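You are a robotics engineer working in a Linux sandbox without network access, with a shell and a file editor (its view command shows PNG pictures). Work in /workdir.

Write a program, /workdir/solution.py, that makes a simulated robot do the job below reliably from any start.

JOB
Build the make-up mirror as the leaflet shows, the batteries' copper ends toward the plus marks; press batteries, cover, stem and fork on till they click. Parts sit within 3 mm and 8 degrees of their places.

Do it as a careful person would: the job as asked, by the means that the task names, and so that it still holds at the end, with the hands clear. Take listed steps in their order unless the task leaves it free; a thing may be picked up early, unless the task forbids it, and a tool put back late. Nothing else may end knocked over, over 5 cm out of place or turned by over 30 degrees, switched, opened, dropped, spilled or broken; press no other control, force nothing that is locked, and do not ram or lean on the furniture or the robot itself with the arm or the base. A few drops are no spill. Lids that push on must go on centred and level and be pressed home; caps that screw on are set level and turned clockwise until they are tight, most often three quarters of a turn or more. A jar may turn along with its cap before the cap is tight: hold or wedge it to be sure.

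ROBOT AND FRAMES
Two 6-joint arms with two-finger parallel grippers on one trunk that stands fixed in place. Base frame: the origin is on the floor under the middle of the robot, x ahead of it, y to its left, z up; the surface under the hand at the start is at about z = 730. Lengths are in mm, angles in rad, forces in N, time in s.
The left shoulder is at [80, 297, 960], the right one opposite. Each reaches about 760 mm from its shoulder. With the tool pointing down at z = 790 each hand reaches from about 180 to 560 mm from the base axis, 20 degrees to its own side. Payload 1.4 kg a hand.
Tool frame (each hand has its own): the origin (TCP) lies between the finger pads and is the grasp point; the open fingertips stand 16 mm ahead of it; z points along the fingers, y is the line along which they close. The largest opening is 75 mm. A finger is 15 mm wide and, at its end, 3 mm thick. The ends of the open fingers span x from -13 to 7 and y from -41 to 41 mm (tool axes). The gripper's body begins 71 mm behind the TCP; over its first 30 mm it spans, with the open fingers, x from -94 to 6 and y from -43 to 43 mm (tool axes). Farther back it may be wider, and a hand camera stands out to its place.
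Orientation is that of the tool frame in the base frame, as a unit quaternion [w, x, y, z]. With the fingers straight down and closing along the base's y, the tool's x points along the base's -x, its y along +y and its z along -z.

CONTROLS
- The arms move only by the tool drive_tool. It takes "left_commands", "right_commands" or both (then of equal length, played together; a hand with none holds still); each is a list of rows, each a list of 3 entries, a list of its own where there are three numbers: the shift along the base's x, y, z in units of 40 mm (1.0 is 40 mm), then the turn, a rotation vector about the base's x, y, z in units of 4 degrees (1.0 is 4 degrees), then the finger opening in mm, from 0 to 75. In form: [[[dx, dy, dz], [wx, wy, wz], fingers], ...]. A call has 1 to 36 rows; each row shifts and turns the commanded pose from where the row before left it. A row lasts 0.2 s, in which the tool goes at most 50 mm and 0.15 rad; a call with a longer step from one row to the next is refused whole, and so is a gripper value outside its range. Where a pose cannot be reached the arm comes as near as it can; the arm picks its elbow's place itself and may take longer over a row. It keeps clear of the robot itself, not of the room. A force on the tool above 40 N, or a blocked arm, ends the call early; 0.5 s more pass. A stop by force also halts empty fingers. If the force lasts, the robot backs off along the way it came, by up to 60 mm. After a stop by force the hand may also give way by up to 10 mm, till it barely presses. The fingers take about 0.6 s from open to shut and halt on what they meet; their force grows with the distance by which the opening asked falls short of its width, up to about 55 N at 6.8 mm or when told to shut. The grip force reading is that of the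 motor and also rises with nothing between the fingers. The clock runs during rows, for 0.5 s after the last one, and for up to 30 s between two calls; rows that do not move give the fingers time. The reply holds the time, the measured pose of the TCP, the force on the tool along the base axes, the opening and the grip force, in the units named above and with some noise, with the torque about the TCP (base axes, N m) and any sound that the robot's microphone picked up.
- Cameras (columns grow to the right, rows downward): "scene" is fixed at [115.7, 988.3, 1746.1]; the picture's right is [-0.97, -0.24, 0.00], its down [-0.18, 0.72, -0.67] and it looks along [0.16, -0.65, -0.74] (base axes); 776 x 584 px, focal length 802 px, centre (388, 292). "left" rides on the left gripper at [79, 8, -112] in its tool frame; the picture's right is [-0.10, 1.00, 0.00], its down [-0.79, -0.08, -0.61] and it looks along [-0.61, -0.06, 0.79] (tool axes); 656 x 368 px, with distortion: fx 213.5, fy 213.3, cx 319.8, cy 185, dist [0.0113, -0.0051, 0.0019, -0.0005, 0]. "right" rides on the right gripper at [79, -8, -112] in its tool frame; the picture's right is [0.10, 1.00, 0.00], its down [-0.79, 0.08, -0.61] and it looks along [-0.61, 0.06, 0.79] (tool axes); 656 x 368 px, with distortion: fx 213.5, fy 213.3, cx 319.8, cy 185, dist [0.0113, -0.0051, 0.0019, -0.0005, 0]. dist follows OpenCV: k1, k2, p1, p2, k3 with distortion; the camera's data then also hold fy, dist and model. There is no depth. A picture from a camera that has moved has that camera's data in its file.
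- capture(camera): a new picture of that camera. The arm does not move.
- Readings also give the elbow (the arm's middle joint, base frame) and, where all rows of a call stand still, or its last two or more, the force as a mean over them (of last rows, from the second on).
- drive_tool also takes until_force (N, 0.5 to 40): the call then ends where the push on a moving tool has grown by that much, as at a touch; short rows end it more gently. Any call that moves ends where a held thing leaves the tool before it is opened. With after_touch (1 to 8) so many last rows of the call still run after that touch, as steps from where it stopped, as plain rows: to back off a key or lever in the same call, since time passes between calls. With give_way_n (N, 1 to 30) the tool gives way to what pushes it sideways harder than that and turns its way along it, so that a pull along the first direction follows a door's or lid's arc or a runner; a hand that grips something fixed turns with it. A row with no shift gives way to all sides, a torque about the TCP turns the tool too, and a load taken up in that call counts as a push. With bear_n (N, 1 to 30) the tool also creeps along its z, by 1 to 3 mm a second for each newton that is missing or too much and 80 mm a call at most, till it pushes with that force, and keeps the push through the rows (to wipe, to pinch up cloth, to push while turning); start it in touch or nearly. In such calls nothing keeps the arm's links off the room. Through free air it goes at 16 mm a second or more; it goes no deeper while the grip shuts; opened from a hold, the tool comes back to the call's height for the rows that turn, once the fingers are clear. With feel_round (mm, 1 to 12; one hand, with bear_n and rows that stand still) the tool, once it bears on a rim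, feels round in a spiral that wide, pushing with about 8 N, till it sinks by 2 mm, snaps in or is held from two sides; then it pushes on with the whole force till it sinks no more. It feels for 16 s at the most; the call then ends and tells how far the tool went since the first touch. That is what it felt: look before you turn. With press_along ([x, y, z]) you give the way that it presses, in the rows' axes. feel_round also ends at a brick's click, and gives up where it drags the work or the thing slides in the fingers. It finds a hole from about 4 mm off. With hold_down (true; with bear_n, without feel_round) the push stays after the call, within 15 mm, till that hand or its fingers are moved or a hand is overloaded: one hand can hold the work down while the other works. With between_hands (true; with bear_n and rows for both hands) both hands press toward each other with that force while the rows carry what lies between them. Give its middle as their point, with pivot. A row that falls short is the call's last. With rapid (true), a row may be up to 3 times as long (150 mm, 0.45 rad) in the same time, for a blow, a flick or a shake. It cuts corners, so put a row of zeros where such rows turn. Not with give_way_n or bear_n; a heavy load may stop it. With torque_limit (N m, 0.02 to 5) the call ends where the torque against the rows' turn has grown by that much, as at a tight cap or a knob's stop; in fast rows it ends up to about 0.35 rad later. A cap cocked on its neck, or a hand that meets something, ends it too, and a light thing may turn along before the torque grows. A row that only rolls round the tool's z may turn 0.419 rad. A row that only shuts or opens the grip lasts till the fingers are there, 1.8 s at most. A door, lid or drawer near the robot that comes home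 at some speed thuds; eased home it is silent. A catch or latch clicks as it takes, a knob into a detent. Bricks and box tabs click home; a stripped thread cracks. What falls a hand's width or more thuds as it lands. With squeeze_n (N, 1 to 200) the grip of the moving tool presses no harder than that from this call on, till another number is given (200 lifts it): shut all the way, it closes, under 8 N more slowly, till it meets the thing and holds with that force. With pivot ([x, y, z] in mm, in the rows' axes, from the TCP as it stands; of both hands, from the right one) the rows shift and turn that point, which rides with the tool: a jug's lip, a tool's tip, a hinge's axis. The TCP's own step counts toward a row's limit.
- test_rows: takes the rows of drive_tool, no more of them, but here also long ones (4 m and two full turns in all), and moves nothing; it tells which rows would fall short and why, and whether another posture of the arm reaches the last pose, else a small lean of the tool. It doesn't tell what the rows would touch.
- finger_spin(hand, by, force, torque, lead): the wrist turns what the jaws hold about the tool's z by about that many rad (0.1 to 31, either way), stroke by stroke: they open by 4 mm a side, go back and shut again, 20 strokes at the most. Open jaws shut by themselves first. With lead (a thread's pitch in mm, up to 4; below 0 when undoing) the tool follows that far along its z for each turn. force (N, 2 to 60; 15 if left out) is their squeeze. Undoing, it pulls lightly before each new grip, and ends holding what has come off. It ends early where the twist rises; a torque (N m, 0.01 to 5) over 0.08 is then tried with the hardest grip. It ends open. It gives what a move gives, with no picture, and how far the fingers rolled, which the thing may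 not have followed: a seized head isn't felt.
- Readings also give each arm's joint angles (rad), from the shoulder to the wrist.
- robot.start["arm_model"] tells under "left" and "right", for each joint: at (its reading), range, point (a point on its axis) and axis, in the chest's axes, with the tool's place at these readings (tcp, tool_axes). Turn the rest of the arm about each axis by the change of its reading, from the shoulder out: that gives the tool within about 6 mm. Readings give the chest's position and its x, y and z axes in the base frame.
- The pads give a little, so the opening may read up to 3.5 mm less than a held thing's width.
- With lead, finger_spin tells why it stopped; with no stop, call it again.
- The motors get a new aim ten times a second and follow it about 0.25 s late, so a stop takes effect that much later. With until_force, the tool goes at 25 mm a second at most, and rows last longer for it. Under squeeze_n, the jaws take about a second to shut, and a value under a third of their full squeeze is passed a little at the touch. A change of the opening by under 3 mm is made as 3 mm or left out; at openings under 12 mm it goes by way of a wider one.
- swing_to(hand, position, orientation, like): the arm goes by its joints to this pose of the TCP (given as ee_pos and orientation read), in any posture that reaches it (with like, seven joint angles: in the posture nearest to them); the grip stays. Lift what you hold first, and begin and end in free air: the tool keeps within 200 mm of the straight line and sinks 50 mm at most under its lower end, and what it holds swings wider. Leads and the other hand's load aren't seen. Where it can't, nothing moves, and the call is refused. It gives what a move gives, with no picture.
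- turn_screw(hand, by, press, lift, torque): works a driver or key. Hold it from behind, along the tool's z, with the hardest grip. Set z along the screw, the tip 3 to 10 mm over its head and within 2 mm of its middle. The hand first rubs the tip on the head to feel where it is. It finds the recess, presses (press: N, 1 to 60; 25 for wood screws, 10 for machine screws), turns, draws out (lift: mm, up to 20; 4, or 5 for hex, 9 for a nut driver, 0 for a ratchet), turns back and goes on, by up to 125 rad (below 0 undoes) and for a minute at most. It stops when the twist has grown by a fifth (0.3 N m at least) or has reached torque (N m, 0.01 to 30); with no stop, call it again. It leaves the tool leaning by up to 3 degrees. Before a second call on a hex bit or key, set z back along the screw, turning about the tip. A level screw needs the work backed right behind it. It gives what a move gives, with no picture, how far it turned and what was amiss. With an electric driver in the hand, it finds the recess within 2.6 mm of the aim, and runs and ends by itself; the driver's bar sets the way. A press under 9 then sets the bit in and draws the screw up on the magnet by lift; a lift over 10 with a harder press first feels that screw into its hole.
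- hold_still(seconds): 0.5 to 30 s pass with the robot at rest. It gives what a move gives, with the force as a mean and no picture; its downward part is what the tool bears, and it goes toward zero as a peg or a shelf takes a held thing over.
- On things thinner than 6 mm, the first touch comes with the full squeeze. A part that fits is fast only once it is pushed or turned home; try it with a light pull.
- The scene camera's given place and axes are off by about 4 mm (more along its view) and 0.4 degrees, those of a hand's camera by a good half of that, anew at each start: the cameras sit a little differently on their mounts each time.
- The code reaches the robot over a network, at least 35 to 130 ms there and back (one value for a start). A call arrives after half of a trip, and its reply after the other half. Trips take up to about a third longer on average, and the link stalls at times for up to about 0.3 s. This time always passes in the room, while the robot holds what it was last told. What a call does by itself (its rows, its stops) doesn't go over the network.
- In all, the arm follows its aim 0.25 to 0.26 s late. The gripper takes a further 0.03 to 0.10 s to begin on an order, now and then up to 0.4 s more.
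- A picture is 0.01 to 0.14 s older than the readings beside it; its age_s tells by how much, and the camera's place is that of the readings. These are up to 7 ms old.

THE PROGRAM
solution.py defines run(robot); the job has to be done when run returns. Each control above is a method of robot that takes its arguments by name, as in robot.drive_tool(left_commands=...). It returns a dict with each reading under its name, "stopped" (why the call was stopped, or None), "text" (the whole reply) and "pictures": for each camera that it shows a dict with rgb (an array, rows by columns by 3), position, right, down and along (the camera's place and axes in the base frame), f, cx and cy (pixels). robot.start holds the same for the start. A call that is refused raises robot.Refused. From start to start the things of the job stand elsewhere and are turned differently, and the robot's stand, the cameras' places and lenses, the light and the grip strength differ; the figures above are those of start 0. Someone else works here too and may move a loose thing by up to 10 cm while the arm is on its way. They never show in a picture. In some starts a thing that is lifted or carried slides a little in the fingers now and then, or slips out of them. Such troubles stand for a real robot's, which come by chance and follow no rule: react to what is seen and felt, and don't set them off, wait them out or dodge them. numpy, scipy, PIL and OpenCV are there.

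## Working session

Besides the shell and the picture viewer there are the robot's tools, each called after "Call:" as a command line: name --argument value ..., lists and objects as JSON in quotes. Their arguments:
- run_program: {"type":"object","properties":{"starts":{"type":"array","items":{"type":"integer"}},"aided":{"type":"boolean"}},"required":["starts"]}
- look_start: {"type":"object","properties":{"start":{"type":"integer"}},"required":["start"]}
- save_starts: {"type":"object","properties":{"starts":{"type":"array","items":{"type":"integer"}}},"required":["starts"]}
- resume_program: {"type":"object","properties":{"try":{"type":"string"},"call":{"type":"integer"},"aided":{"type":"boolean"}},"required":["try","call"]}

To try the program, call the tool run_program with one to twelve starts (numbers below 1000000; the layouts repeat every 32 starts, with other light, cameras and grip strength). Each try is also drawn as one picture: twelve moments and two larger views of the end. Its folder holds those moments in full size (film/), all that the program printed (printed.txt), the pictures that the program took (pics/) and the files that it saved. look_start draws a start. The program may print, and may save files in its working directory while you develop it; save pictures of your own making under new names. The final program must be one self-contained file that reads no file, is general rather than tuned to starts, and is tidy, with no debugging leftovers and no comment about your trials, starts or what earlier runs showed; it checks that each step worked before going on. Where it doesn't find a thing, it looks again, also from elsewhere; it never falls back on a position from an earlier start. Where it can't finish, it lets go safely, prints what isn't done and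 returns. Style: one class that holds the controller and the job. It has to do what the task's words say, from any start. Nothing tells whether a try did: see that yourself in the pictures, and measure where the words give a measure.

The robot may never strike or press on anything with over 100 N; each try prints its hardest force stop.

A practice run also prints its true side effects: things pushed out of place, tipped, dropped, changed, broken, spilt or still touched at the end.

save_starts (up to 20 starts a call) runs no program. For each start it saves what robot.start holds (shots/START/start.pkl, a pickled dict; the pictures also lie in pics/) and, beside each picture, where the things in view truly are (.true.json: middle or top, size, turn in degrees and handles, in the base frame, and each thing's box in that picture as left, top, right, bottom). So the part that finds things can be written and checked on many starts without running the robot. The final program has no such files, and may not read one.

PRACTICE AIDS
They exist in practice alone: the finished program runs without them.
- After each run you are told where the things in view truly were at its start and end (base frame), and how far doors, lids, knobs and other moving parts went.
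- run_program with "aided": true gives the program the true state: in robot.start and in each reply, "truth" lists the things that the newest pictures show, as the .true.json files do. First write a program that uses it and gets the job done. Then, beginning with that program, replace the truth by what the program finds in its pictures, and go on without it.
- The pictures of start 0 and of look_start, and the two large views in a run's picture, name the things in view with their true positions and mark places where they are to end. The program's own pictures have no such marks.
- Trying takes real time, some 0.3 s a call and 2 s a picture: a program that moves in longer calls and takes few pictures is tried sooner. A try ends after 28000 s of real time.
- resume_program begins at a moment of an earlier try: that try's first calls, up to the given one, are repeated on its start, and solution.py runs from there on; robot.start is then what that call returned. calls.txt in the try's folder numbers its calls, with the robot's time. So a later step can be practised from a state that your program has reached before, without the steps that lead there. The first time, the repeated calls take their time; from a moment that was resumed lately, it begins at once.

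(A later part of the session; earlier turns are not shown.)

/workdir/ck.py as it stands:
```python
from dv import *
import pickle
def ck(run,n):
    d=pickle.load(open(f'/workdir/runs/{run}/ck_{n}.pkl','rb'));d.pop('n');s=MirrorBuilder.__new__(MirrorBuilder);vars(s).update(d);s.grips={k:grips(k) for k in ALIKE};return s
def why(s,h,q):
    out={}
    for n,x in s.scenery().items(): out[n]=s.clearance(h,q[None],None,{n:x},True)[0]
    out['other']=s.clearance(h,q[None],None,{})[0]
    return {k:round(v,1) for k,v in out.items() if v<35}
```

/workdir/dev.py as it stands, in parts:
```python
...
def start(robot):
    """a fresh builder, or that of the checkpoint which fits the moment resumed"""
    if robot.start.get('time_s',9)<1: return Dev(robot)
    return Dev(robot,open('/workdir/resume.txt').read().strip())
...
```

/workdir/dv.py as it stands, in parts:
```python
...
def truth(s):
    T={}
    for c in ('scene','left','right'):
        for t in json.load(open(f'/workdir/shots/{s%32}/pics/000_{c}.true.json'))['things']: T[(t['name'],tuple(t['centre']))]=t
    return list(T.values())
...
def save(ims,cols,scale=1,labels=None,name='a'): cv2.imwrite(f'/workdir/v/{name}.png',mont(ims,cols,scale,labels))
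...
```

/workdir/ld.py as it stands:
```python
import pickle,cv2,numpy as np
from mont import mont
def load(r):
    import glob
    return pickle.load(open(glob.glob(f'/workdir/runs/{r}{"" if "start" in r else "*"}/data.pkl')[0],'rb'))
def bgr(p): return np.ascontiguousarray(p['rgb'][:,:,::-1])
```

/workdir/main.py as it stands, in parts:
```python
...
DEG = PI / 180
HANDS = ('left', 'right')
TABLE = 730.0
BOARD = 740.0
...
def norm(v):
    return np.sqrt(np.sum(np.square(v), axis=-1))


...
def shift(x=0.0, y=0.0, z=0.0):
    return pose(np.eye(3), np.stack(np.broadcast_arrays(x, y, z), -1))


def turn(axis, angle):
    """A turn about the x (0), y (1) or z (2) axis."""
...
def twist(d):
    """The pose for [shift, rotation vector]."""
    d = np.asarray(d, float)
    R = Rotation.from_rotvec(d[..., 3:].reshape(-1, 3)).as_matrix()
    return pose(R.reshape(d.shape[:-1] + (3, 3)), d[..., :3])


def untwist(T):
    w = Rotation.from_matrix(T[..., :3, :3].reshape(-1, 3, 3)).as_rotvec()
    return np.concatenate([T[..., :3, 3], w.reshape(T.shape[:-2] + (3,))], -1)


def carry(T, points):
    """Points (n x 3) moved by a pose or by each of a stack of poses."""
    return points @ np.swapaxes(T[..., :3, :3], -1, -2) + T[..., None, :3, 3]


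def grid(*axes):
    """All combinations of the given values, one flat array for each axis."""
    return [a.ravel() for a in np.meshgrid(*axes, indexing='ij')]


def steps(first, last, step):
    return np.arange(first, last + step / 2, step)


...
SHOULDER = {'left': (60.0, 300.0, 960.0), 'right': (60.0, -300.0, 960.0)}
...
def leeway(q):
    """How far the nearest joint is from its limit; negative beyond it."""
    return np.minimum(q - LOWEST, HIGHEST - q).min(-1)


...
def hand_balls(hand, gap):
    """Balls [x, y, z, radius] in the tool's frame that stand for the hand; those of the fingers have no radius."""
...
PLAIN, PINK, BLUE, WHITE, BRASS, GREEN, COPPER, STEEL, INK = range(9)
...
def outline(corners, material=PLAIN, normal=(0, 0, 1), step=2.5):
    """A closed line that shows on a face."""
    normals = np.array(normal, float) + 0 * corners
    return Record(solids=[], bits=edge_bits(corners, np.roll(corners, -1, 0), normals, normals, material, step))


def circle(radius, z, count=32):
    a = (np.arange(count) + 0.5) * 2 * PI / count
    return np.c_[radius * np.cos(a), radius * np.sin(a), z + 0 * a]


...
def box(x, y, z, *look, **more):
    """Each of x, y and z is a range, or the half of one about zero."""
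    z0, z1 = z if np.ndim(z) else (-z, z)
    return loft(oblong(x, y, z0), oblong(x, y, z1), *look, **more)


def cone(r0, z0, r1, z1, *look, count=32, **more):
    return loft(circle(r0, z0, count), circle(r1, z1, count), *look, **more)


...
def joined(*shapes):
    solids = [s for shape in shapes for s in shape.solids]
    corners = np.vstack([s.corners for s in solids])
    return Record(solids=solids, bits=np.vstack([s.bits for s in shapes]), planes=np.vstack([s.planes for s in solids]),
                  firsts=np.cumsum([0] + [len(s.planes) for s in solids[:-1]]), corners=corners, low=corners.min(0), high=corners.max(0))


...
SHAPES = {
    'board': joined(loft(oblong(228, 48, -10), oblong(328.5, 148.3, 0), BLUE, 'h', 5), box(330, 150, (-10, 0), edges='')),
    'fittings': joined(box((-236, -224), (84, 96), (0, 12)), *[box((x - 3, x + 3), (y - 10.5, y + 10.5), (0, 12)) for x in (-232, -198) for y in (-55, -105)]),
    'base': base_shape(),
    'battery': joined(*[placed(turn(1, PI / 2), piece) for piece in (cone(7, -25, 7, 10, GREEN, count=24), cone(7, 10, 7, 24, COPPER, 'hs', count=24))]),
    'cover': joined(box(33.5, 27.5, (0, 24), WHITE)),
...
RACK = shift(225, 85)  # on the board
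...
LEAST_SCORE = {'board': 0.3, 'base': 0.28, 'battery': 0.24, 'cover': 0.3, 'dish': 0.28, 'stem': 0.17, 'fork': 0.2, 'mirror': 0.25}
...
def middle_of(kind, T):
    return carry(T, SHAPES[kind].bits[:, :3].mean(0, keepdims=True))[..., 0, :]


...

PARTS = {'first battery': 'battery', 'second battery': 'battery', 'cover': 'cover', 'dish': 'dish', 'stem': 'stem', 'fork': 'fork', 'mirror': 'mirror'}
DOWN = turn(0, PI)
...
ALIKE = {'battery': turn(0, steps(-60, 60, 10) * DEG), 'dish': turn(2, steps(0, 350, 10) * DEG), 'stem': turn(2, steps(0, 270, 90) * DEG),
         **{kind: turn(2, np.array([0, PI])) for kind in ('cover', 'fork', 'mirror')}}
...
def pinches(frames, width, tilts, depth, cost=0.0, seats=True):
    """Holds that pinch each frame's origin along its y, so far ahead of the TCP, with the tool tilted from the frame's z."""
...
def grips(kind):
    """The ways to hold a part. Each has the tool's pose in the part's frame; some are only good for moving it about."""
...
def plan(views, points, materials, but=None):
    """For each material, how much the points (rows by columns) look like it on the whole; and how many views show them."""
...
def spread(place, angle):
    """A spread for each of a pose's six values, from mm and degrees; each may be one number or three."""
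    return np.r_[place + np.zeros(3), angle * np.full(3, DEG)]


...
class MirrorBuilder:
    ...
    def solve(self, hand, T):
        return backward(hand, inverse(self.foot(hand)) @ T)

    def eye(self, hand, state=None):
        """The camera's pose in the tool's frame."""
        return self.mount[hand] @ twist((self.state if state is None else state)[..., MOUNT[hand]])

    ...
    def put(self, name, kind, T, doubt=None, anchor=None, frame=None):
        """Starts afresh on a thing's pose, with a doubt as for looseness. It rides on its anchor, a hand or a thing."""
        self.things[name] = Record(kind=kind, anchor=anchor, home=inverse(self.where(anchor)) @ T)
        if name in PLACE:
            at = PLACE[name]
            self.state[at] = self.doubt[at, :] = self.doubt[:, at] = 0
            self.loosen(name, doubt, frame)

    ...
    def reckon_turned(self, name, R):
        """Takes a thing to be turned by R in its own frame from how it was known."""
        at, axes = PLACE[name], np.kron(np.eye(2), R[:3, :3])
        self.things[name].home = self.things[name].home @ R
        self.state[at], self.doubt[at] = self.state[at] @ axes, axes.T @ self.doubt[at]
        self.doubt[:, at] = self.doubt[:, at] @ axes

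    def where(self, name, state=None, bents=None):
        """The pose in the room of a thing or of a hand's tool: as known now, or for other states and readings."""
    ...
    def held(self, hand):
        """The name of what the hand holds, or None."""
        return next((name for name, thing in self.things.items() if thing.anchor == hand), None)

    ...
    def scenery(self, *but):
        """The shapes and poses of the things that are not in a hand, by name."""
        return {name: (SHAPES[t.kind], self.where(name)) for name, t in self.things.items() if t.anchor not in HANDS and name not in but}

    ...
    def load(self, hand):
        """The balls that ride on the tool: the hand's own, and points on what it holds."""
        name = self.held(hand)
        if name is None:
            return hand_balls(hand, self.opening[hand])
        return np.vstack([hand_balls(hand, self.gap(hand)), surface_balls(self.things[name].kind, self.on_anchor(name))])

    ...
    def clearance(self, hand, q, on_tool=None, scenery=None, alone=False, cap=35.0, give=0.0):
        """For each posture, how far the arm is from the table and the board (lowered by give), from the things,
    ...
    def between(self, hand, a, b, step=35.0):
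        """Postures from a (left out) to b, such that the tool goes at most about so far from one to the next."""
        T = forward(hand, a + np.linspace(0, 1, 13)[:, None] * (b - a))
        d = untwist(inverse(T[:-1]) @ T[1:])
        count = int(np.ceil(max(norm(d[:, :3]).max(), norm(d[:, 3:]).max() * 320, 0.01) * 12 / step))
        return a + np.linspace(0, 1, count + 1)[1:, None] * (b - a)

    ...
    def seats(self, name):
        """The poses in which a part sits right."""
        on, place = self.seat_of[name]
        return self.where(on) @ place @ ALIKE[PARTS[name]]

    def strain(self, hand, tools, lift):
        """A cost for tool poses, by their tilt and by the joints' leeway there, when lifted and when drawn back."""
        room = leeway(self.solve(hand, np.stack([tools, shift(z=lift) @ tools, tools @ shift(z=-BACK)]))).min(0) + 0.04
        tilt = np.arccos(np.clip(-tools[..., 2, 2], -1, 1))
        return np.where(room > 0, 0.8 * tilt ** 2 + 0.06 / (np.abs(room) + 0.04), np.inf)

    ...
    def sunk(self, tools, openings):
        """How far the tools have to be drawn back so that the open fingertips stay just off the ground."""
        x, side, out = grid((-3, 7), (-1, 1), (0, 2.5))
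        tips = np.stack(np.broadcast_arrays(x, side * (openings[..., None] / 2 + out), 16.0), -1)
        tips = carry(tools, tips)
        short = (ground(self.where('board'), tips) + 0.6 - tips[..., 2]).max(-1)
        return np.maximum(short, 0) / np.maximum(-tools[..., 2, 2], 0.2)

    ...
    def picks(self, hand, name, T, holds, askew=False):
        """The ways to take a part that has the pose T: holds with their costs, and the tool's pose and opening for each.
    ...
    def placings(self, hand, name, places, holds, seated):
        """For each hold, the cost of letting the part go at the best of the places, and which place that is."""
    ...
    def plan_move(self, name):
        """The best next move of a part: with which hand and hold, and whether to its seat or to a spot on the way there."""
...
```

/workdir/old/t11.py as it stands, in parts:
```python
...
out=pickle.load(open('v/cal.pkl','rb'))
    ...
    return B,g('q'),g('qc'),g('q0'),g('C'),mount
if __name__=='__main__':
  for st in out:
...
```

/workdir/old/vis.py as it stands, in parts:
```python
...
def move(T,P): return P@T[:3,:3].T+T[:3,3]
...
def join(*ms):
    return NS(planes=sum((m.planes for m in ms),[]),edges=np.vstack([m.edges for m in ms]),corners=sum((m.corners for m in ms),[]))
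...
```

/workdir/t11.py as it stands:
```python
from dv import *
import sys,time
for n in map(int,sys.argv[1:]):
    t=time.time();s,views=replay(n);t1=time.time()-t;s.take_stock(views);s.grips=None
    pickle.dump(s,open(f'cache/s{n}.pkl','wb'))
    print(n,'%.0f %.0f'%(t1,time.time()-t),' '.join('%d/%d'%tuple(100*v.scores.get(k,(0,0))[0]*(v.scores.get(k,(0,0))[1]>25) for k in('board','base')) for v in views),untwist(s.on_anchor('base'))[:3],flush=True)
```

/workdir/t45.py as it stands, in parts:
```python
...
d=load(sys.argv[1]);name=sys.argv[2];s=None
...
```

```bash
cd /workdir && ./ed <<'E'
@@ b_shapes
<<<<
[cone(56, -7, 56, 7, PINK, count=64)] + [outline(circle(r, 7.3 * s, 64), PLAIN, (0, 0, s)) for s in (-1, 1) for r in (46, 55)]
====
[cone(55, -7, 55, 7, PINK, count=64)] + [outline(circle(45, 7.3 * s, 64), PLAIN, (0, 0, s)) for s in (-1, 1)]
>>>>
<<<<
joined(cone(23, 0, 23, 4, WHITE, 'ls'), cone(23, 4, 28.5, 24, WHITE, 'hs'), outline(circle(25, 24))),
====
joined(cone(23.3, 0, 23.3, 6, WHITE, 'ls'), cone(23.3, 6, 28.7, 24, WHITE, 'hs'), outline(circle(25.2, 24))),
>>>>
<<<<
box(33.5, 27.5, (0, 24), WHITE)
====
box(33.5, 27.5, (0, 23.6), WHITE)
>>>>
E
python t45.py 028_start37 mirror 262 334 | cut -c1-125 | tail -14
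cat > t12.py <<'E'
from dv import *
import sys,time
G={k:grips(k) for k in ALIKE}
for n in map(int,sys.argv[1:]):
    s=pickle.load(open(f'cache/s{n}.pkl','rb'));s.grips=G;out=[];t=time.time()
    for name in PARTS:
        o=name[:4]+':'
        for k in range(3):
            m=s.plan_move(name) if name in s.things else Record(cost=np.inf)
            if np.isinf(m.cost): o+='FAIL';m=Record(goal=s.seats(name)[len(s.seats(name))//2],seated=True)
            else:
                tl=lambda T:np.arccos(min(1,-T[2,2]))/DEG
                o+='%s%d/%d(%.1f)'%(m.hand[0].upper(),tl(m.tool),tl(m.goal@m.hold['pose']),m.cost)
            s.put(name,PARTS[name],m.goal,spread(1,1),'base')
            if m.seated: break
        out.append(o)
    print(n,'x%d'%s.where('base')[0,3],' '.join(out),'%.0fs'%(time.time()-t),s.lost or '',flush=True)
E
export OMP_NUM_THREADS=1 OPENBLAS_NUM_THREADS=1
(python t11.py $(seq 0 15) >/dev/null) & (python t11.py $(seq 16 31) > /dev/null); wait
```

```text
276 l boa0.73 bas0.54 ste0.30 for0.63 mir0.38! [-1.9 -0.1 33.6  0.4  0.9  0. ] true [-2.1 -0.  71. ] | fork on base [ -0.1   
284 r boa0.70 bas0.88 mir0.36 [ 0.9  1.2 34.7 -0.2  0.4 -0.9] true [ 1.   1.8 73. ] | fork on base [ -0.1   0.4 194.5]
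285 l boa0.77 bas0.56 ste0.31 for0.65 mir0.36 [ 0.4  1.1 34.8  0.1  0.6 -1.1] true [ 0.8  1.6 72. ] | fork on base [ -0.2   0
295 r boa0.72 bas0.89 mir0.38 [ 0.3  0.5 33.7 -0.2  0.7 -1. ] true [ 0.8  0.6 72. ] | fork on base [ -0.2   0.2 194.7]
296 l boa0.76 bas0.56 ste0.30 for0.64 mir0.36 [-0.2  0.4 34.5 -0.1  0.9 -1. ] true [ 0.7  0.4 72. ] | fork on base [ -0.3   0
302 r boa0.70 bas0.90 mir0.43 [ 2.7  1.1 33.7 -0.1 -0.2 -0.9] true [ 2.7  1.4 72. ] | fork on base [ -0.3   0.1 194.7]
304 l boa0.74 bas0.67 ste0.35 for0.60 mir0.39 [ 2.6  1.  36.1 -0.   0.8 -0.8] true [ 2.8  1.3 74. ] | fork on base [ -0.4   0
310 r boa0.68 bas0.88 mir0.44 [-0.3  0.5 33.6  0.4 -0.3 -0.5] true [ 0.8  1.4 71. ] | fork on base [ -0.4   0.  194.8]
311 l boa0.79 bas0.68 ste0.37 for0.59 mir0.40 [ 0.3  0.6 33.5  0.4  0.  -0.6] true [ 0.8  1.5 71. ] | fork on base [ -0.4  -0
317 r boa0.71 bas0.91 mir0.48 [ 0.8  0.6 37.5  0.1 -0.  -0.8] true [ 0.8  1.4 75. ] | fork on base [ -0.4  -0.  194.9]
318 l boa0.78 bas0.67 ste0.36 for0.59 mir0.38 [ 0.5  0.7 37.1  0.2  0.1 -0.9] true [ 0.8  1.4 75. ] | fork on base [ -0.4  -0
329 r boa0.67 bas0.76 for0.34 mir0.32 [-1.5 -0.9  2.3 -1.5  0.3 -0.1] true [-0.2  0.1 38. ] | fork on base [ -0.6  -0.  194.7
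332 r boa0.67 bas0.88 for0.30 mir0.33 [-1.4 -1.1  2.5 -1.1  0.4 -0.2] true [-0.1  0.1 38. ] | fork on base [ -0.5   0.  194.7
334 r boa0.64 bas0.78 ste0.22 for0.47 mir0.46! [-0.2 -0.5  0.2 -0.3 -0.5  0.3] true [-0.1  0.1 38. ] | fork on base [ -0.5   
```

```bash
cd /workdir && export OMP_NUM_THREADS=1 OPENBLAS_NUM_THREADS=1; (python t12.py $(seq 0 15) >o1.txt) & (python t12.py $(seq 16 31) > o2.txt); wait; cat o1.txt o2.txt
```

```text
0 x422 firs:L9/0(2.8) seco:L0/0(1.0) cove:L15/16(0.7) dish:R9/10(0.3) stem:R11/13(4.9)R50/40(2.1) fork:L17/80(5.7) mirr:L40/40(2.2) 4s 
1 x448 firs:L1/0(1.0) seco:L0/0(1.0) cove:L0/0(0.3) dish:R2/10(0.2) stem:L43/50(2.6) fork:L10/90(6.0) mirr:R29/29(1.7) 2s 
2 x370 firs:L1/0(2.6) seco:L19/24(2.4) cove:L3/0(1.8) dish:R0/0(0.3) stem:L51/40(2.2) fork:L27/70(4.4) mirr:R29/29(1.2) 1s 
3 x412 firs:L11/11(1.5) seco:L0/0(1.3) cove:L0/0(0.2) dish:R0/0(0.3) stem:R8/12(4.8)R50/40(2.1) fork:L24/70(4.3) mirr:R30/29(1.4) 3s 
4 x481 firs:L1/0(0.9) seco:L0/0(1.1) cove:L2/0(0.3) dish:R20/20(0.5) stem:R26/13(5.5)L50/40(2.0) fork:L33/50(4.5)L10/10(1.2) mirr:L59/60(3.6) 3s 
5 x493 firs:L28/30(5.8)L12/11(1.3) seco:L9/2(4.3)L12/11(1.1) cove:L16/15(0.5) dish:R9/9(0.3) stem:R42/50(3.2) fork:L14/19(6.8)R9/80(4.0) mirr:R40/39(2.2) 5s 
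6 x519 firs:L20/1(5.7)R12/15(1.6) seco:FAIL cove:L10/16(0.8) dish:R5/10(0.3) stem:R21/70(3.7) fork:L1/90(5.3) mirr:R20/20(2.4) 3s 
7 x479 firs:L11/12(2.4) seco:R29/30(5.7)L12/12(1.1) cove:L2/7(2.2)L8/8(0.4) dish:R10/10(0.3) stem:R41/50(2.4) fork:L27/70(3.9) mirr:R30/30(2.4) 3s 
8 x448 firs:L19/10(2.2) seco:L12/12(1.5) cove:L2/0(0.4) dish:R8/10(0.4) stem:L48/46(10.9)R50/40(2.3) fork:L13/10(6.3)L40/50(3.4) mirr:L49/50(3.1) 4s 
9 x420 firs:L20/3(4.1)L12/12(1.1) seco:R24/24(2.5) cove:R3/0(0.3) dish:R2/10(0.2) stem:L55/40(3.6) fork:L20/70(3.8) mirr:R20/20(0.9) 3s 
10 x465 firs:L10/10(3.8) seco:L11/10(2.0) cove:L4/16(0.7) dish:R1/0(0.3) stem:R43/50(2.4) fork:L13/80(4.2) mirr:R30/30(1.8) 2s 
11 x388 firs:L24/24(2.7) seco:L2/0(1.1) cove:L8/8(3.0) dish:R14/40(1.3) stem:R24/15(5.6)L40/50(2.1) fork:R41/40(2.2) mirr:R20/20(0.7) 3s 
12 x544 firs:R24/25(2.3) seco:R32/15(1.8) cove:L24/24(1.5) dish:FAIL stem:R32/32(6.0)R40/50(2.6) fork:R53/40(5.3)R20/20(1.3) mirr:R51/50(3.9) 4s {'dish'}
13 x458 firs:L0/0(1.0) seco:L23/24(1.7) cove:L16/15(0.7) dish:R2/10(0.3) stem:L51/40(2.2) fork:L31/50(3.9) mirr:R50/50(3.1) 1s 
14 x417 firs:L0/0(5.6)L0/0(0.9) seco:L0/0(1.5) cove:L1/0(0.3) dish:R1/0(0.2) stem:R22/30(5.8)L42/50(2.2) fork:L19/29(6.0)L40/50(2.4) mirr:R30/30(1.2) 5s 
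15 x467 firs:L0/0(0.9) seco:L0/0(1.0) cove:L25/24(0.8) dish:R9/10(0.3) stem:L42/50(2.6) fork:L4/10(7.0)L30/59(3.8) mirr:R40/40(2.7) 2s 
16 x503 firs:R15/15(4.4)R12/11(1.2) seco:R11/9(1.1) cove:R33/47(2.7) dish:R9/9(0.3) stem:R41/50(2.4) fork:L32/59(4.0) mirr:R30/29(2.0) 3s 
17 x412 firs:L0/0(1.0) seco:L0/0(1.0) cove:L40/40(2.1) dish:R1/0(0.2) stem:R12/21(5.6)L34/60(2.6) fork:R30/60(2.6) mirr:R20/20(0.7) 2s 
18 x513 firs:L14/32(5.6) seco:R10/15(1.5) cove:L18/16(0.7) dish:R9/10(0.3) stem:R21/70(3.8) fork:L12/80(4.0) mirr:R41/40(2.7) 3s 
19 x491 firs:L13/11(1.2) seco:L1/0(1.1) cove:L36/48(5.4) dish:R20/19(0.4) stem:R42/50(2.5) fork:L42/50(5.3)L19/19(1.5) mirr:R39/39(2.4) 2s 
20 x576 firs:L22/20(2.3) seco:FAIL cove:L7/16(1.0) dish:R2/20(0.9) stem:FAIL fork:L52/40(5.6)L30/30(2.0) mirr:FAIL 2s 
21 x496 firs:L30/30(6.8)R12/12(2.1) seco:L26/24(3.1) cove:R8/8(0.4) dish:R0/0(0.2) stem:R9/11(5.4)R40/50(2.4) fork:R28/60(3.8) mirr:R30/30(1.6) 6s 
22 x412 firs:L0/0(0.8) seco:L0/0(1.3) cove:L5/7(0.7) dish:R1/0(0.3) stem:L52/50(4.6) fork:L41/50(2.3) mirr:R30/30(1.8) 5s 
23 x399 firs:L0/0(0.7) seco:L23/30(5.0)L1/0(1.1) cove:L0/0(0.3) dish:R0/0(0.2) stem:R34/60(3.0) fork:L18/80(4.1) mirr:R19/19(0.7) 4s 
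24 x525 firs:L9/29(3.7) seco:L25/25(2.2) cove:L41/40(2.2) dish:R10/10(0.3) stem:R32/70(4.0) fork:L28/59(7.3) mirr:R32/29(2.2) 3s 
25 x484 firs:L28/30(5.9)L2/0(1.0) seco:L0/0(0.8) cove:L11/0(0.4) dish:R9/10(0.4) stem:R43/51(7.6)L41/50(2.5) fork:L27/70(4.0) mirr:R30/30(2.8) 5s 
26 x544 firs:L12/12(1.2) seco:FAIL cove:L0/0(0.4) dish:R46/60(9.2)L20/20(0.5) stem:L48/50(3.0) fork:L17/19(6.6)R30/60(3.6) mirr:R70/70(5.5) 5s 
27 x383 firs:R9/10(1.4) seco:L0/0(0.9) cove:L6/8(4.6) dish:R22/40(1.0) stem:R54/40(3.1) fork:L10/19(6.2)R30/60(3.6) mirr:R20/20(1.1) 4s 
28 x460 firs:L9/10(2.1) seco:L9/0(3.1) cove:L3/8(0.3) dish:R0/0(0.3) stem:R21/70(3.8) fork:L45/50(2.2) mirr:R30/30(2.0) 3s 
29 x395 firs:L1/0(0.9) seco:R28/30(5.0)L2/0(1.0) cove:L1/0(0.3) dish:R0/0(0.2) stem:L45/50(2.4) fork:L16/19(5.3)R50/40(2.4) mirr:R20/20(0.8) 2s 
30 x410 firs:L1/0(1.0) seco:L3/0(1.4) cove:R32/39(2.1) dish:R0/0(0.3) stem:R41/50(2.6) fork:L26/69(4.0) mirr:R29/29(1.3) 2s 
31 x445 firs:L9/11(1.4) seco:L11/11(3.2) cove:L6/7(0.3) dish:R8/9(0.4) stem:L51/39(2.2) fork:L2/90(5.0) mirr:L39/39(2.9) 2s 
```

```bash
cd /workdir && cat > top.py <<'E'
from dv import *
import sys
def top(s,label=''):
    im=np.full((520,750,3),255,np.uint8);px=lambda p:np.rint(np.c_[375-p[:,1]*.62,510-p[:,0]*.62]).astype(np.int32)
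    for n,(sh,T) in s.scenery().items():
        for so in sh.solids: cv2.polylines(im,[cv2.convexHull(px(carry(T,so.corners)))],True,{COPPER:(0,0,255),GREEN:(0,160,0),BRASS:(0,130,200)}.get(so.material,(90,90,90)),1)
    for h in HANDS:
        c=px(np.array([SHOULDER[h]]))[0];cv2.circle(im,tuple(map(int,c)),5,(0,0,0),-1);cv2.circle(im,tuple(map(int,c)),int(570*.62),(255,150,150),1)
    cv2.putText(im,label,(5,20),0,.7,(0,0,255),2);return im
if __name__=='__main__':
    save([top(pickle.load(open(f'cache/s{n}.pkl','rb')),n) for n in sys.argv[1:]],2)
E
python top.py 6 20 26 8
```

```text
(no output)
```

View /workdir/v/a.png

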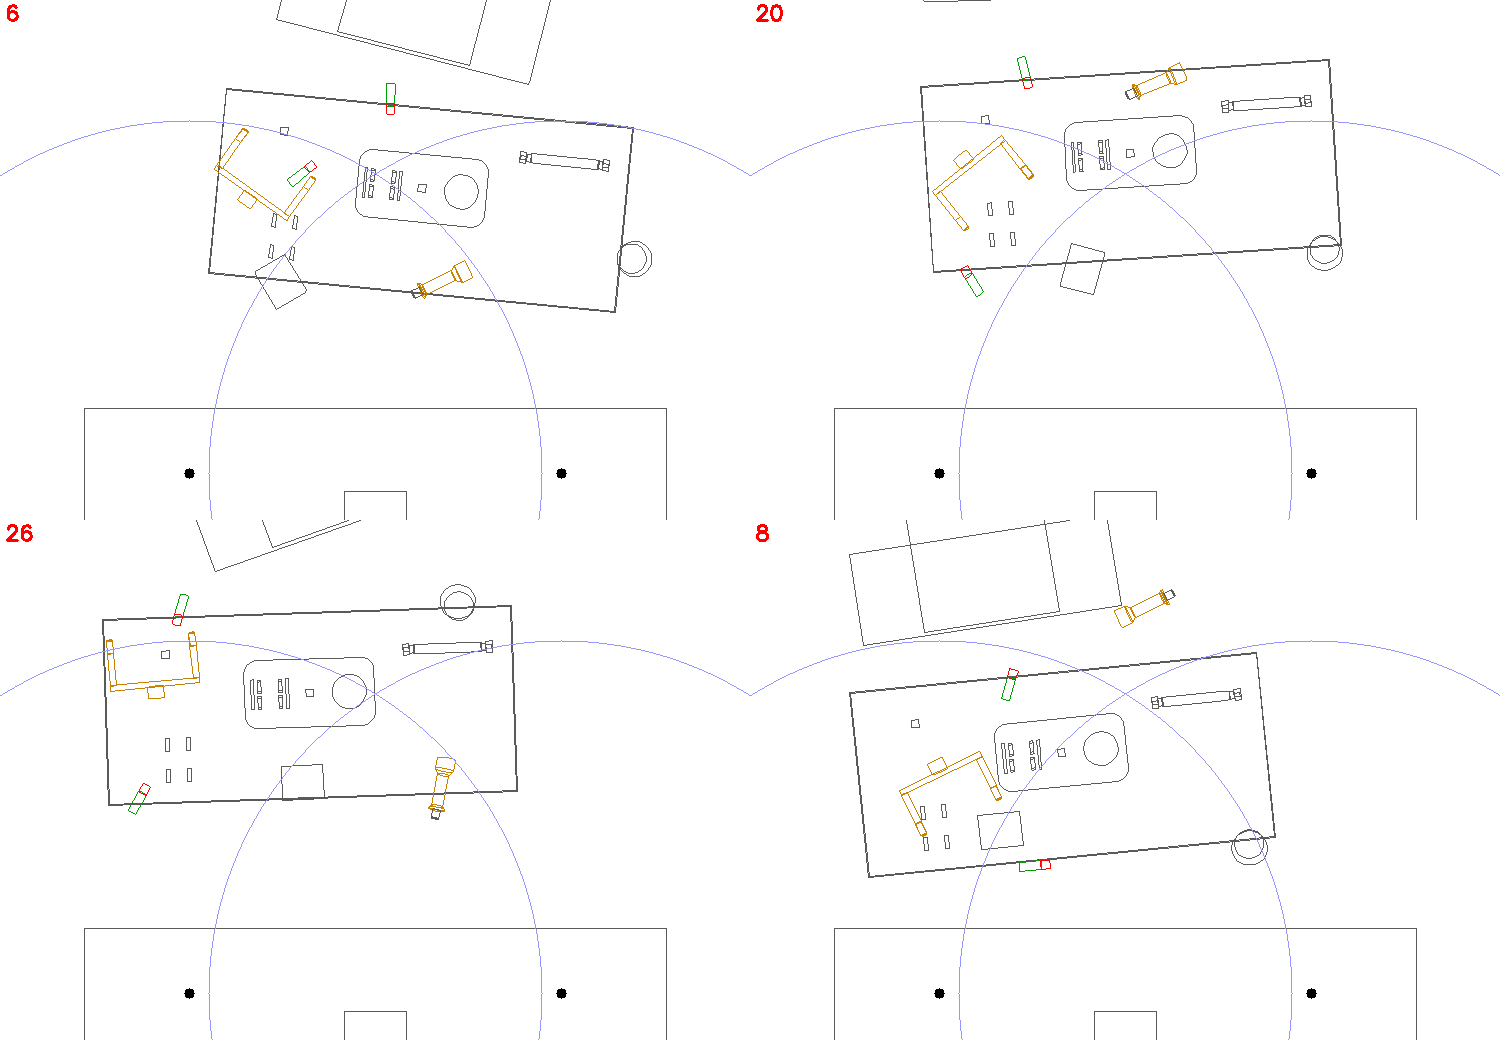

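```bash
cd /workdir && cat > t47.py <<'E'
from ck import *
G={k:grips(k) for k in ALIKE}
for n,name in ((6,'second battery'),(20,'second battery'),(26,'second battery'),(20,'stem'),(20,'mirror')):
    s=pickle.load(open(f'cache/s{n}.pkl','rb'));s.grips=G
    for m in list(PARTS)[:list(PARTS).index(name)]: s.put(m,PARTS[m],s.seats(m)[len(s.seats(m))//2],spread(1,1),'base')
    T=s.where(name);kind=PARTS[name];print(n,name,middle_of(kind,T),'axes z',T[2,:3],[ (t['centre'],t['tilt']) for t in truth(n) if t['name'].endswith(kind)])
    for h in HANDS:
        g=G[kind];tools=T@g['pose'];st=s.strain(h,tools,8);ok=np.isfinite(st);op=g['width']+8.
        back=s.sunk(tools,op);ok2=ok&(g['depth']+back<14)
        p=s.picks(h,name,T,g,True)
        c=s.placings(h,name,s.seats(name),g,True)[0]
        print('  ',h,'reach',ok.sum(),'sunk',ok2.sum(),'picks',len(p.holds),'seatable holds',np.isfinite(c).sum())
        s.opening[h]=g['width'][0]+8
        if not len(p.holds):
            for i in np.flatnonzero(ok2)[np.argsort(st[ok2])][:5]:
                print('      tilt %d w%d back %.1f'%(np.arccos(-tools[i,2,2])/DEG,g['width'][i],back[i]),str(why(s,h,s.solve(h,tools[i]@shift(z=-back[i])))).replace('np.float64',''))
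E
python t47.py
```

```text
6 second battery [663.14 -24.42 742.5 ] axes z [ 0.32 -0.02  0.95] [([665.0, -24.0, 744.0], 21), ([548.0, 116.0, 747.0], 9)]
   left reach 1 sunk 0 picks 0 seatable holds 112
   right reach 4 sunk 2 picks 0 seatable holds 77
      tilt 44 w14 back 1.9 {'stand': (0.6), 'board': (-1.4), 'base': (-10.1), 'fittings': (0.6), 'rack': (0.6), 'mirror': (0.6), 'leaflet': (0.6), 'fork': (0.6), 'stem': (0.6), 'dish': (0.6), 'cover': (0.6), 'first battery': (0.6), 'second battery': (0.6), 'other': (0.6)}
      tilt 41 w14 back 3.3 {'stand': (10.6), 'board': (0.6), 'base': (-3.2), 'fittings': (10.6), 'rack': (10.6), 'mirror': (10.6), 'leaflet': (10.6), 'fork': (10.6), 'stem': (10.6), 'dish': (10.6), 'cover': (10.6), 'first battery': (10.6), 'second battery': (4.1), 'other': (10.6)}
20 second battery [705.68 161.76 742.15] axes z [0.27 0.18 0.94] [([371.0, 247.0, 742.0], 167), ([704.0, 161.0, 744.0], 20)]
   left reach 9 sunk 2 picks 0 seatable holds 112
      tilt 44 w14 back 0.0 {'stand': (0.6), 'board': (-1.2), 'base': (0.6), 'fittings': (0.6), 'rack': (0.6), 'mirror': (0.6), 'leaflet': (0.6), 'fork': (0.6), 'stem': (0.6), 'dish': (0.6), 'cover': (0.6), 'first battery': (0.6), 'second battery': (0.6), 'other': (0.6)}
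      tilt 38 w14 back 3.3 {'stand': (0.6), 'board': (-1.8), 'base': (0.6), 'fittings': (0.6), 'rack': (0.6), 'mirror': (0.6), 'leaflet': (0.6), 'fork': (0.6), 'stem': (0.6), 'dish': (0.6), 'cover': (0.6), 'first battery': (0.6), 'second battery': (0.6), 'other': (0.6)}
   right reach 0 sunk 0 picks 0 seatable holds 14
26 second battery [677.44 314.79 741.85] axes z [ 0.29 -0.01  0.96] [([373.0, 380.0, 747.0], 9), ([675.0, 315.0, 744.0], 17)]
   left reach 11 sunk 5 picks 2 seatable holds 189
   right reach 0 sunk 0 picks 0 seatable holds 0
20 stem [689.99 -51.04 754.32] axes z [-0.99  0.11 -0.04] [([687.0, -48.0, 754.0], 92)]
   left reach 75 sunk 11 picks 0 seatable holds 44
      tilt 65 w18 back 7.5 {'stand': (-5.6), 'board': (-15.6), 'base': (-5.6), 'fittings': (-5.6), 'rack': (-5.6), 'mirror': (-5.6), 'leaflet': (-5.6), 'fork': (-5.6), 'stem': (-5.6), 'dish': (-5.6), 'cover': (-5.6), 'first battery': (-5.6), 'second battery': (-5.6), 'other': (-5.6)}
      tilt 65 w18 back 6.3 {'stand': (-5.6), 'board': (-15.6), 'base': (-5.6), 'fittings': (-5.6), 'rack': (-5.6), 'mirror': (-5.6), 'leaflet': (-5.6), 'fork': (-5.6), 'stem': (-5.6), 'dish': (-5.6), 'cover': (-5.6), 'first battery': (-5.6), 'second battery': (-5.6), 'other': (-5.6)}
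      tilt 56 w18 back 7.3 {'stand': (10.6), 'board': (0.6), 'base': (-7.7), 'fittings': (10.6), 'rack': (10.6), 'mirror': (10.6), 'leaflet': (10.6), 'fork': (10.6), 'stem': (4.0), 'dish': (10.6), 'cover': (9.2), 'first battery': (10.6), 'second battery': (10.6), 'other': (10.6)}
      tilt 72 w12 back 0.0 {'stand': (-39.9), 'board': (-39.9), 'base': (-39.9), 'fittings': (-39.9), 'rack': (-39.9), 'mirror': (-39.9), 'leaflet': (-39.9), 'fork': (-39.9), 'stem': (-39.9), 'dish': (-39.9), 'cover': (-39.9), 'first battery': (-39.9), 'second battery': (-39.9), 'other': (-39.9)}
      tilt 63 w18 back 2.7 {'stand': (-9.6), 'board': (-19.6), 'base': (-9.6), 'fittings': (-9.6), 'rack': (-9.6), 'mirror': (-9.6), 'leaflet': (-9.6), 'fork': (-9.6), 'stem': (-9.6), 'dish': (-9.6), 'cover': (-9.6), 'first battery': (-9.6), 'second battery': (-9.6), 'other': (-9.6)}
   right reach 274 sunk 50 picks 0 seatable holds 36
      tilt 43 w18 back 8.1 {'stand': (10.6), 'board': (0.6), 'base': (1.7), 'fittings': (10.6), 'rack': (10.6), 'mirror': (3.7), 'leaflet': (10.6), 'fork': (10.6), 'stem': (4.0), 'dish': (-3.2), 'cover': (10.6), 'first battery': (10.6), 'second battery': (10.6), 'other': (10.6)}
      tilt 43 w18 back 7.3 {'stand': (10.6), 'board': (0.6), 'base': (4.2), 'fittings': (10.6), 'rack': (10.6), 'mirror': (-4.3), 'leaflet': (10.6), 'fork': (10.6), 'stem': (4.0), 'dish': (-2.0), 'cover': (10.6), 'first battery': (10.6), 'second battery': (10.6), 'other': (10.6)}
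      tilt 43 w18 back 8.8 {'stand': (10.6), 'board': (0.6), 'base': (1.7), 'fittings': (10.6), 'rack': (10.6), 'mirror': (10.6), 'leaflet': (10.6), 'fork': (10.6), 'stem': (4.0), 'dish': (-3.2), 'cover': (9.1), 'first battery': (10.6), 'second battery': (10.6), 'other': (10.6)}
      tilt 43 w18 back 6.7 {'stand': (10.6), 'board': (0.6), 'base': (0.6), 'fittings': (10.6), 'rack': (10.6), 'mirror': (10.6), 'leaflet': (10.6), 'fork': (10.6), 'stem': (4.0), 'dish': (-5.4), 'cover': (10.6), 'first battery': (10.6), 'second battery': (10.6), 'other': (10.6)}
      tilt 43 w18 back 7.5 {'stand': (10.6), 'board': (0.6), 'base': (-1.1), 'fittings': (10.6), 'rack': (10.6), 'mirror': (10.6), 'leaflet': (10.6), 'fork': (10.6), 'stem': (4.0), 'dish': (-4.8), 'cover': (0.7), 'first battery': (10.6), 'second battery': (10.6), 'other': (10.6)}
20 mirror [ 655.68 -227.82  799.  ] axes z [0. 0. 1.] [([656.0, -228.0, 799.0], 0)]
   left reach 0 sunk 0 picks 0 seatable holds 42
   right reach 0 sunk 0 picks 0 seatable holds 0
```

```bash
cd /workdir && grep -n "ground(\|settled(\|self.sunk(" src/*.py | cut -c1-170 && ./ed <<'E'
@@ c_vision
[[[[ def ground(board, points): ... def plan(views
def relief(things):
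    """A map of the heights of the table and of all that is low in the given shapes and poses, one pixel to the mm."""
    heights = np.full((2 * MAP, 2 * MAP), TABLE, np.float32)
    solids = [carry(T, s.corners) for shape, T in things for s in shape.solids]
    for corners in sorted(solids, key=lambda c: c[:, 2].max()):
        top = corners[:, 2].max()
        if top < BOARD + 50:
            cv2.fillConvexPoly(heights, cv2.convexHull(np.rint(corners[:, :2] + MAP).astype(np.int32)), top + (top > BOARD + 1))
    return heights


def ground(heights, points):
    """The heights of a relief under the points."""
    pixels = np.clip(np.rint(points[..., :2] + MAP), 0, 2 * MAP - 1).astype(int)
    return heights[pixels[..., 1], pixels[..., 0]]


def settled(heights, kind, T):
    """The pose in which a thing comes to rest on a relief when it is let down from the pose T."""
    middle = middle_of(kind, T)
    for reach in (0.4, 0.12, 0.03):
        tilts = shift(*middle) @ twist(np.c_[np.zeros((81, 3)), np.transpose(grid(*[np.linspace(-reach, reach, 9)] * 2)), np.zeros(81)])
        tries = tilts @ shift(*-middle) @ T
        points = carry(tries, SHAPES[kind].bits[::2, :3])
        lifts = (ground(heights, points) - points[..., 2]).max(1)
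        best = np.argmin(lifts + 2 * norm(untwist(tilts)[:, 3:]))
        T, middle = shift(z=lifts[best]) @ tries[best], middle + (0, 0, lifts[best])
    return T


]]]]
<<<<
def seek(views, board, name, kind, random, around=None, reach=0, known=(), count=4):
    """Fits of a loose thing, the best first: at the known poses, and within reach of a point or else on and near the board."""
====
def seek(views, board, heights, name, kind, random, around=None, reach=0, known=(), count=4):
    """Fits of a thing that lies on a relief: at the known poses, and within reach of a point or else on and near the board."""
>>>>
<<<<
    floor = cv2.GaussianBlur(ground(np.eye(4), points), (0, 0), 5) - BOARD
====
    floor = cv2.GaussianBlur(ground(heights, carry(board, points)), (0, 0), 4) - BOARD
>>>>
<<<<
settled(board, kind, T)) for
====
settled(heights, kind, T)) for
>>>>
<<<<
        fits[-1].likeness = likeness
    return sorted(fits, key=lambda f: -f.score * min(1, f.support / 60) - 0.3 * f.likeness)
====
        fits[-1].merit = fits[-1].score * min(1, fits[-1].support / 60) + 0.3 * likeness
    return fits
>>>>
@@ a_geo
<<<<
TABLE_EDGE = -204.0  # along the board's y
====
TABLE_EDGE = -204.0  # along the board's y
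MAP = 950  # how far maps of the room extend
>>>>
@@ d_motion
<<<<
    # ------------------------------------------------------------ keeping clear
====
    def floor(self, *but):
        """The relief of all things whose place is known."""
        return relief([thing for name, thing in self.scenery(*but).items() if self.known(name)])

    # ------------------------------------------------------------ keeping clear
>>>>
<<<<
[self.between(hand, a, b) for a, b in zip(stops, way)])
====
[self.between(hand, a, b, 18 if self.held(hand) else 35) for a, b in zip(stops, way)])
>>>>
@@ e_look
[[[[ known = [board @ RACK @ shift(z=59)] ... self.lost.discard(name)
        known = [board @ RACK @ shift(z=59)] * (name == 'mirror') + ([self.where(name)] if name in self.things else [])
        floors = [relief([(SHAPES['board'], board)])]
        if name in self.things and name in PARTS:
            floors.append(cv2.erode(self.floor(name), np.ones((5, 5))))
        fits = [fit for heights in floors if views for fit in seek(views, board, heights, name, kind, self.random, around, reach, known)]
        best = max(fits, key=lambda fit: fit.merit, default=None)
        if best is None or best.score < 0.9 * LEAST_SCORE[kind]:
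            return False
        self.put(name, kind, best.pose, spread((2.5, 2.5, 1.5), 3) * ((1, 1, 0, 0, 0, 1) if name == 'base' else 1), 'board')
]]]]
@@ f_plan
<<<<
    def sunk(self, tools, openings):
        """How far the tools have to be drawn back so that the open fingertips stay just off the ground."""
====
    def sunk(self, name, tools, openings):
        """How far the tools have to be drawn back from a part so that the open fingertips stay just off the ground."""
>>>>
<<<<
ground(self.where('board'), tips)
====
ground(self.floor(name), tips)
>>>>
<<<<
        back = self.sunk(tools, openings)
====
        back = self.sunk(name, tools, openings)
>>>>
<<<<
        tools = places[None] @ holds['pose'][:, None]
====
        tools = shift(z=2.5 * bool(self.held(hand))) @ places[None] @ holds['pose'][:, None]
>>>>
<<<<
self.sunk(tools, openings) < 0.8
====
self.sunk(name, tools, openings) < 0.8
>>>>
<<<<
self.sunk(tools, holds['width'] + 10)
====
self.sunk(name, tools, holds['width'] + 10)
>>>>
<<<<
        best = Record(cost=np.inf)
        for askew
====
        best = Record(cost=np.inf)
        if kind == 'battery' and holder not in HANDS:
            self.reckon_turned(name, turn(0, -np.arctan2(*self.where(name)[2, 1:3])))
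        for askew
>>>>
@@ g_hand
<<<<
self.sunk(T, np.array(move.opening)))
====
self.sunk(name, T, np.array(move.opening)))
>>>>
<<<<
settled(self.where('board'), PARTS[name], self.where(name))
====
settled(self.floor(), PARTS[name], self.where(name))
>>>>
@@ b_shapes
[[[[ ends, rolls = grid((-16, 0, 16) ... elif kind == 'cover':
        ends, rolls = grid((-20, -14, 0, 14, 20), (-24, -12, 0, 12, 24))
        aside, lean = grid((-4, 0, 4), (-12, 0, 12))
        holds = [pinches(shift(along) @ turn(0, roll * DEG) @ DOWN, 14, steps(-36, 36, 12), 10, 0.05 * np.abs(along)),
                 pinches(shift(ends) @ turn(0, rolls * DEG) @ DOWN, 14, steps(-63, 63, 7), 10, 0.3 + (ends / 20) ** 4, False),
                 pinches(shift(0, aside) @ quarter @ turn(0, lean * DEG) @ DOWN, 50, steps(-60, 60, 10), 10, 0.5 + 0.2 * np.abs(aside), False)]
]]]]
E
export OMP_NUM_THREADS=1 OPENBLAS_NUM_THREADS=1; python t12.py 6 20 26 & python t12.py 8 0 21; wait; python -c "
from main import *
import time
for k in ALIKE:
    t=time.time();print(k,len(grips(k)),time.time()-t)"
```

```text
src/c_vision.py:216:def ground(board, points):
src/c_vision.py:222:def settled(board, kind, T):
src/c_vision.py:230:        lifts = (ground(board, points) - points[..., 2]).max(1)
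src/c_vision.py:319:    floor = cv2.GaussianBlur(ground(np.eye(4), points), (0, 0), 5) - BOARD
src/c_vision.py:328:    places = [(likeness, settled(board, kind, T)) for likeness, T in places if likeness > max(0.12, 0.6 * most)]
src/f_plan.py:32:        short = (ground(self.where('board'), tips) + 0.6 - tips[..., 2]).max(-1)
src/f_plan.py:56:        back = self.sunk(tools, openings)
src/f_plan.py:77:        fine = holds['seats'][:, None] if seated else self.sunk(tools, openings) < 0.8
src/f_plan.py:117:            costs = self.strain(hand, tools, HOVER) + holds['cost'] + np.where(self.sunk(tools, holds['width'] + 10) < 1.5, 0, np.inf)
src/g_hand.py:20:            return T @ shift(z=-back - self.sunk(T, np.array(move.opening)))
src/g_hand.py:59:            self.put(name, PARTS[name], settled(self.where('board'), PARTS[name], self.where(name)), spread(9, 9), 'board')
8 x448 firs:L20/10(2.3) seco:L12/12(1.4) cove:L2/0(0.4) dish:R8/10(0.4) stem:L48/46(10.9)R50/40(2.3) fork:L13/10(6.3)L40/50(3.4) mirr:L49/50(3.1) 4s 
6 x519 firs:L20/1(5.7)R24/24(1.8) seco:FAIL cove:L10/16(0.8) dish:R5/10(0.3) stem:R21/70(3.7) fork:L1/90(5.3) mirr:R20/20(2.4) 5s 
0 x422 firs:L10/0(2.8) seco:L0/0(1.0) cove:L15/16(0.7) dish:R9/10(0.3) stem:R11/13(4.9)R50/40(2.1) fork:L17/80(5.7) mirr:L40/40(2.2) 4s 
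20 x576 firs:L23/20(2.4) seco:L34/49(13.5)R36/37(4.1) cove:L7/16(1.0) dish:R2/20(0.9) stem:FAIL fork:L52/40(5.7)L30/30(2.0) mirr:FAIL 4s 
21 x496 firs:L28/28(6.9)L24/25(2.2) seco:L26/24(3.0) cove:R8/8(0.4) dish:R0/0(0.2) stem:R9/9(5.4)R50/40(2.4) fork:R28/60(3.8) mirr:R30/30(1.6) 5s 
26 x544 firs:L11/12(1.2) seco:FAIL cove:L0/0(0.4) dish:R46/60(9.2)L20/20(0.5) stem:L48/50(3.0) fork:L17/19(6.5)R30/60(3.5) mirr:R70/70(5.5) 6s 
battery 1326 0.08870720863342285
dish 744 0.0024652481079101562
stem 1946 0.39102816581726074
cover 52 0.003932476043701172
fork 300 0.04215836524963379
mirror 450 0.05481576919555664
```

```bash
cd /workdir && cat > t48.py <<'E'
from ck import *
G={k:grips(k) for k in ALIKE}
n,name=6,'second battery'
s=pickle.load(open(f'cache/s{n}.pkl','rb'));s.grips=G
T=s.where(name);rng=np.random.default_rng(0);N=200000;U=rng.uniform
for h in HANDS:
    p=np.c_[U(10,24,N),U(-45,45,N),U(-70,70,N),U(-40,40,N),U(8,13,N)]
    tools=T@shift(p[:,0])@turn(0,p[:,1]*DEG)@turn(2,p[:,3]*DEG)@DOWN@turn(1,p[:,2]*DEG)@turn(2,rng.integers(2,size=N)*PI)@shift(z=-p[:,4])
    lw=leeway(s.solve(h,shift(z=8)@tools));ok=(lw>-.04)&(s.sunk(name,tools,np.full(N,24.))<.5)
    i=np.flatnonzero(ok);i=i[np.argsort(tools[i,2,2])][:300]
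    room=s.clearance(h,s.solve(h,tools[i]),hand_balls(h,24),s.scenery(name),True,9.,4.) if len(i) else []
    print(h,ok.sum())
    for k in np.argsort(-np.array(room))[:8]: print(p[i[k]],'tilt %.0f'%(np.arccos(-tools[i[k],2,2])/DEG),'room %.1f'%room[k],'lee %.2f'%lw[i[k]])
E
python t48.py; python -c "
import pickle
s=pickle.load(open('/workdir/shots/0/start.pkl','rb'));m=s['arm_model']['left'];print(m.keys() if hasattr(m,'keys') else m);print([j['range'] for j in m['joints']])"
```

```text
left 136
[ 23.01 -13.38 -62.82 -28.06  12.98] tilt 40 room 6.1 lee -0.03
[ 23.45 -16.22 -65.67 -39.11  11.25] tilt 40 room 5.5 lee -0.03
[ 23.    -7.19 -61.62 -34.44  12.26] tilt 42 room 5.4 lee 0.09
[ 23.66  -6.77 -63.42 -26.39  11.16] tilt 43 room 5.3 lee 0.24
[ 21.38  -7.18 -63.81 -30.46  12.32] tilt 44 room 5.2 lee 0.24
[ 20.52  -4.05 -61.04 -23.34  12.53] tilt 42 room 5.1 lee 0.13
[ 23.44 -14.   -68.27 -26.12  12.03] tilt 45 room 5.0 lee 0.33
[ 19.76  -9.63 -65.15 -29.54  11.99] tilt 44 room 5.0 lee 0.23
right 348
[ 23.99  17.38 -58.83  34.63  12.63] tilt 34 room 6.9 lee -0.03
[ 23.64   6.81 -57.26  10.47  12.81] tilt 38 room 6.7 lee 0.17
[ 23.02  11.77 -56.09  27.34  12.28] tilt 35 room 6.6 lee -0.00
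[ 22.91  17.02 -64.96  34.49  12.95] tilt 41 room 6.4 lee 0.39
[ 23.79  11.15 -58.24  36.62  12.86] tilt 38 room 6.4 lee 0.15
[ 22.57  12.93 -63.04  32.36  12.64] tilt 41 room 6.4 lee 0.39
[ 20.08  17.09 -60.67  38.59  12.52] tilt 36 room 5.9 lee 0.01
[ 21.97  10.61 -58.05  25.64  11.68] tilt 37 room 5.8 lee 0.19
dict_keys(['at', 'range', 'point', 'axis', 'slides', 'tcp', 'tool_axes'])Traceback (most recent call last):
  File "<string>", line 3, in <module>
    s=pickle.load(open('/workdir/shots/0/start.pkl','rb'));m=s['arm_model']['left'];print(m.keys() if hasattr(m,'keys') else m);print([j['range'] for j in m['joints']])
                                                                                                                                                           ~^^^^^^^^^^
KeyError: 'joints'
```

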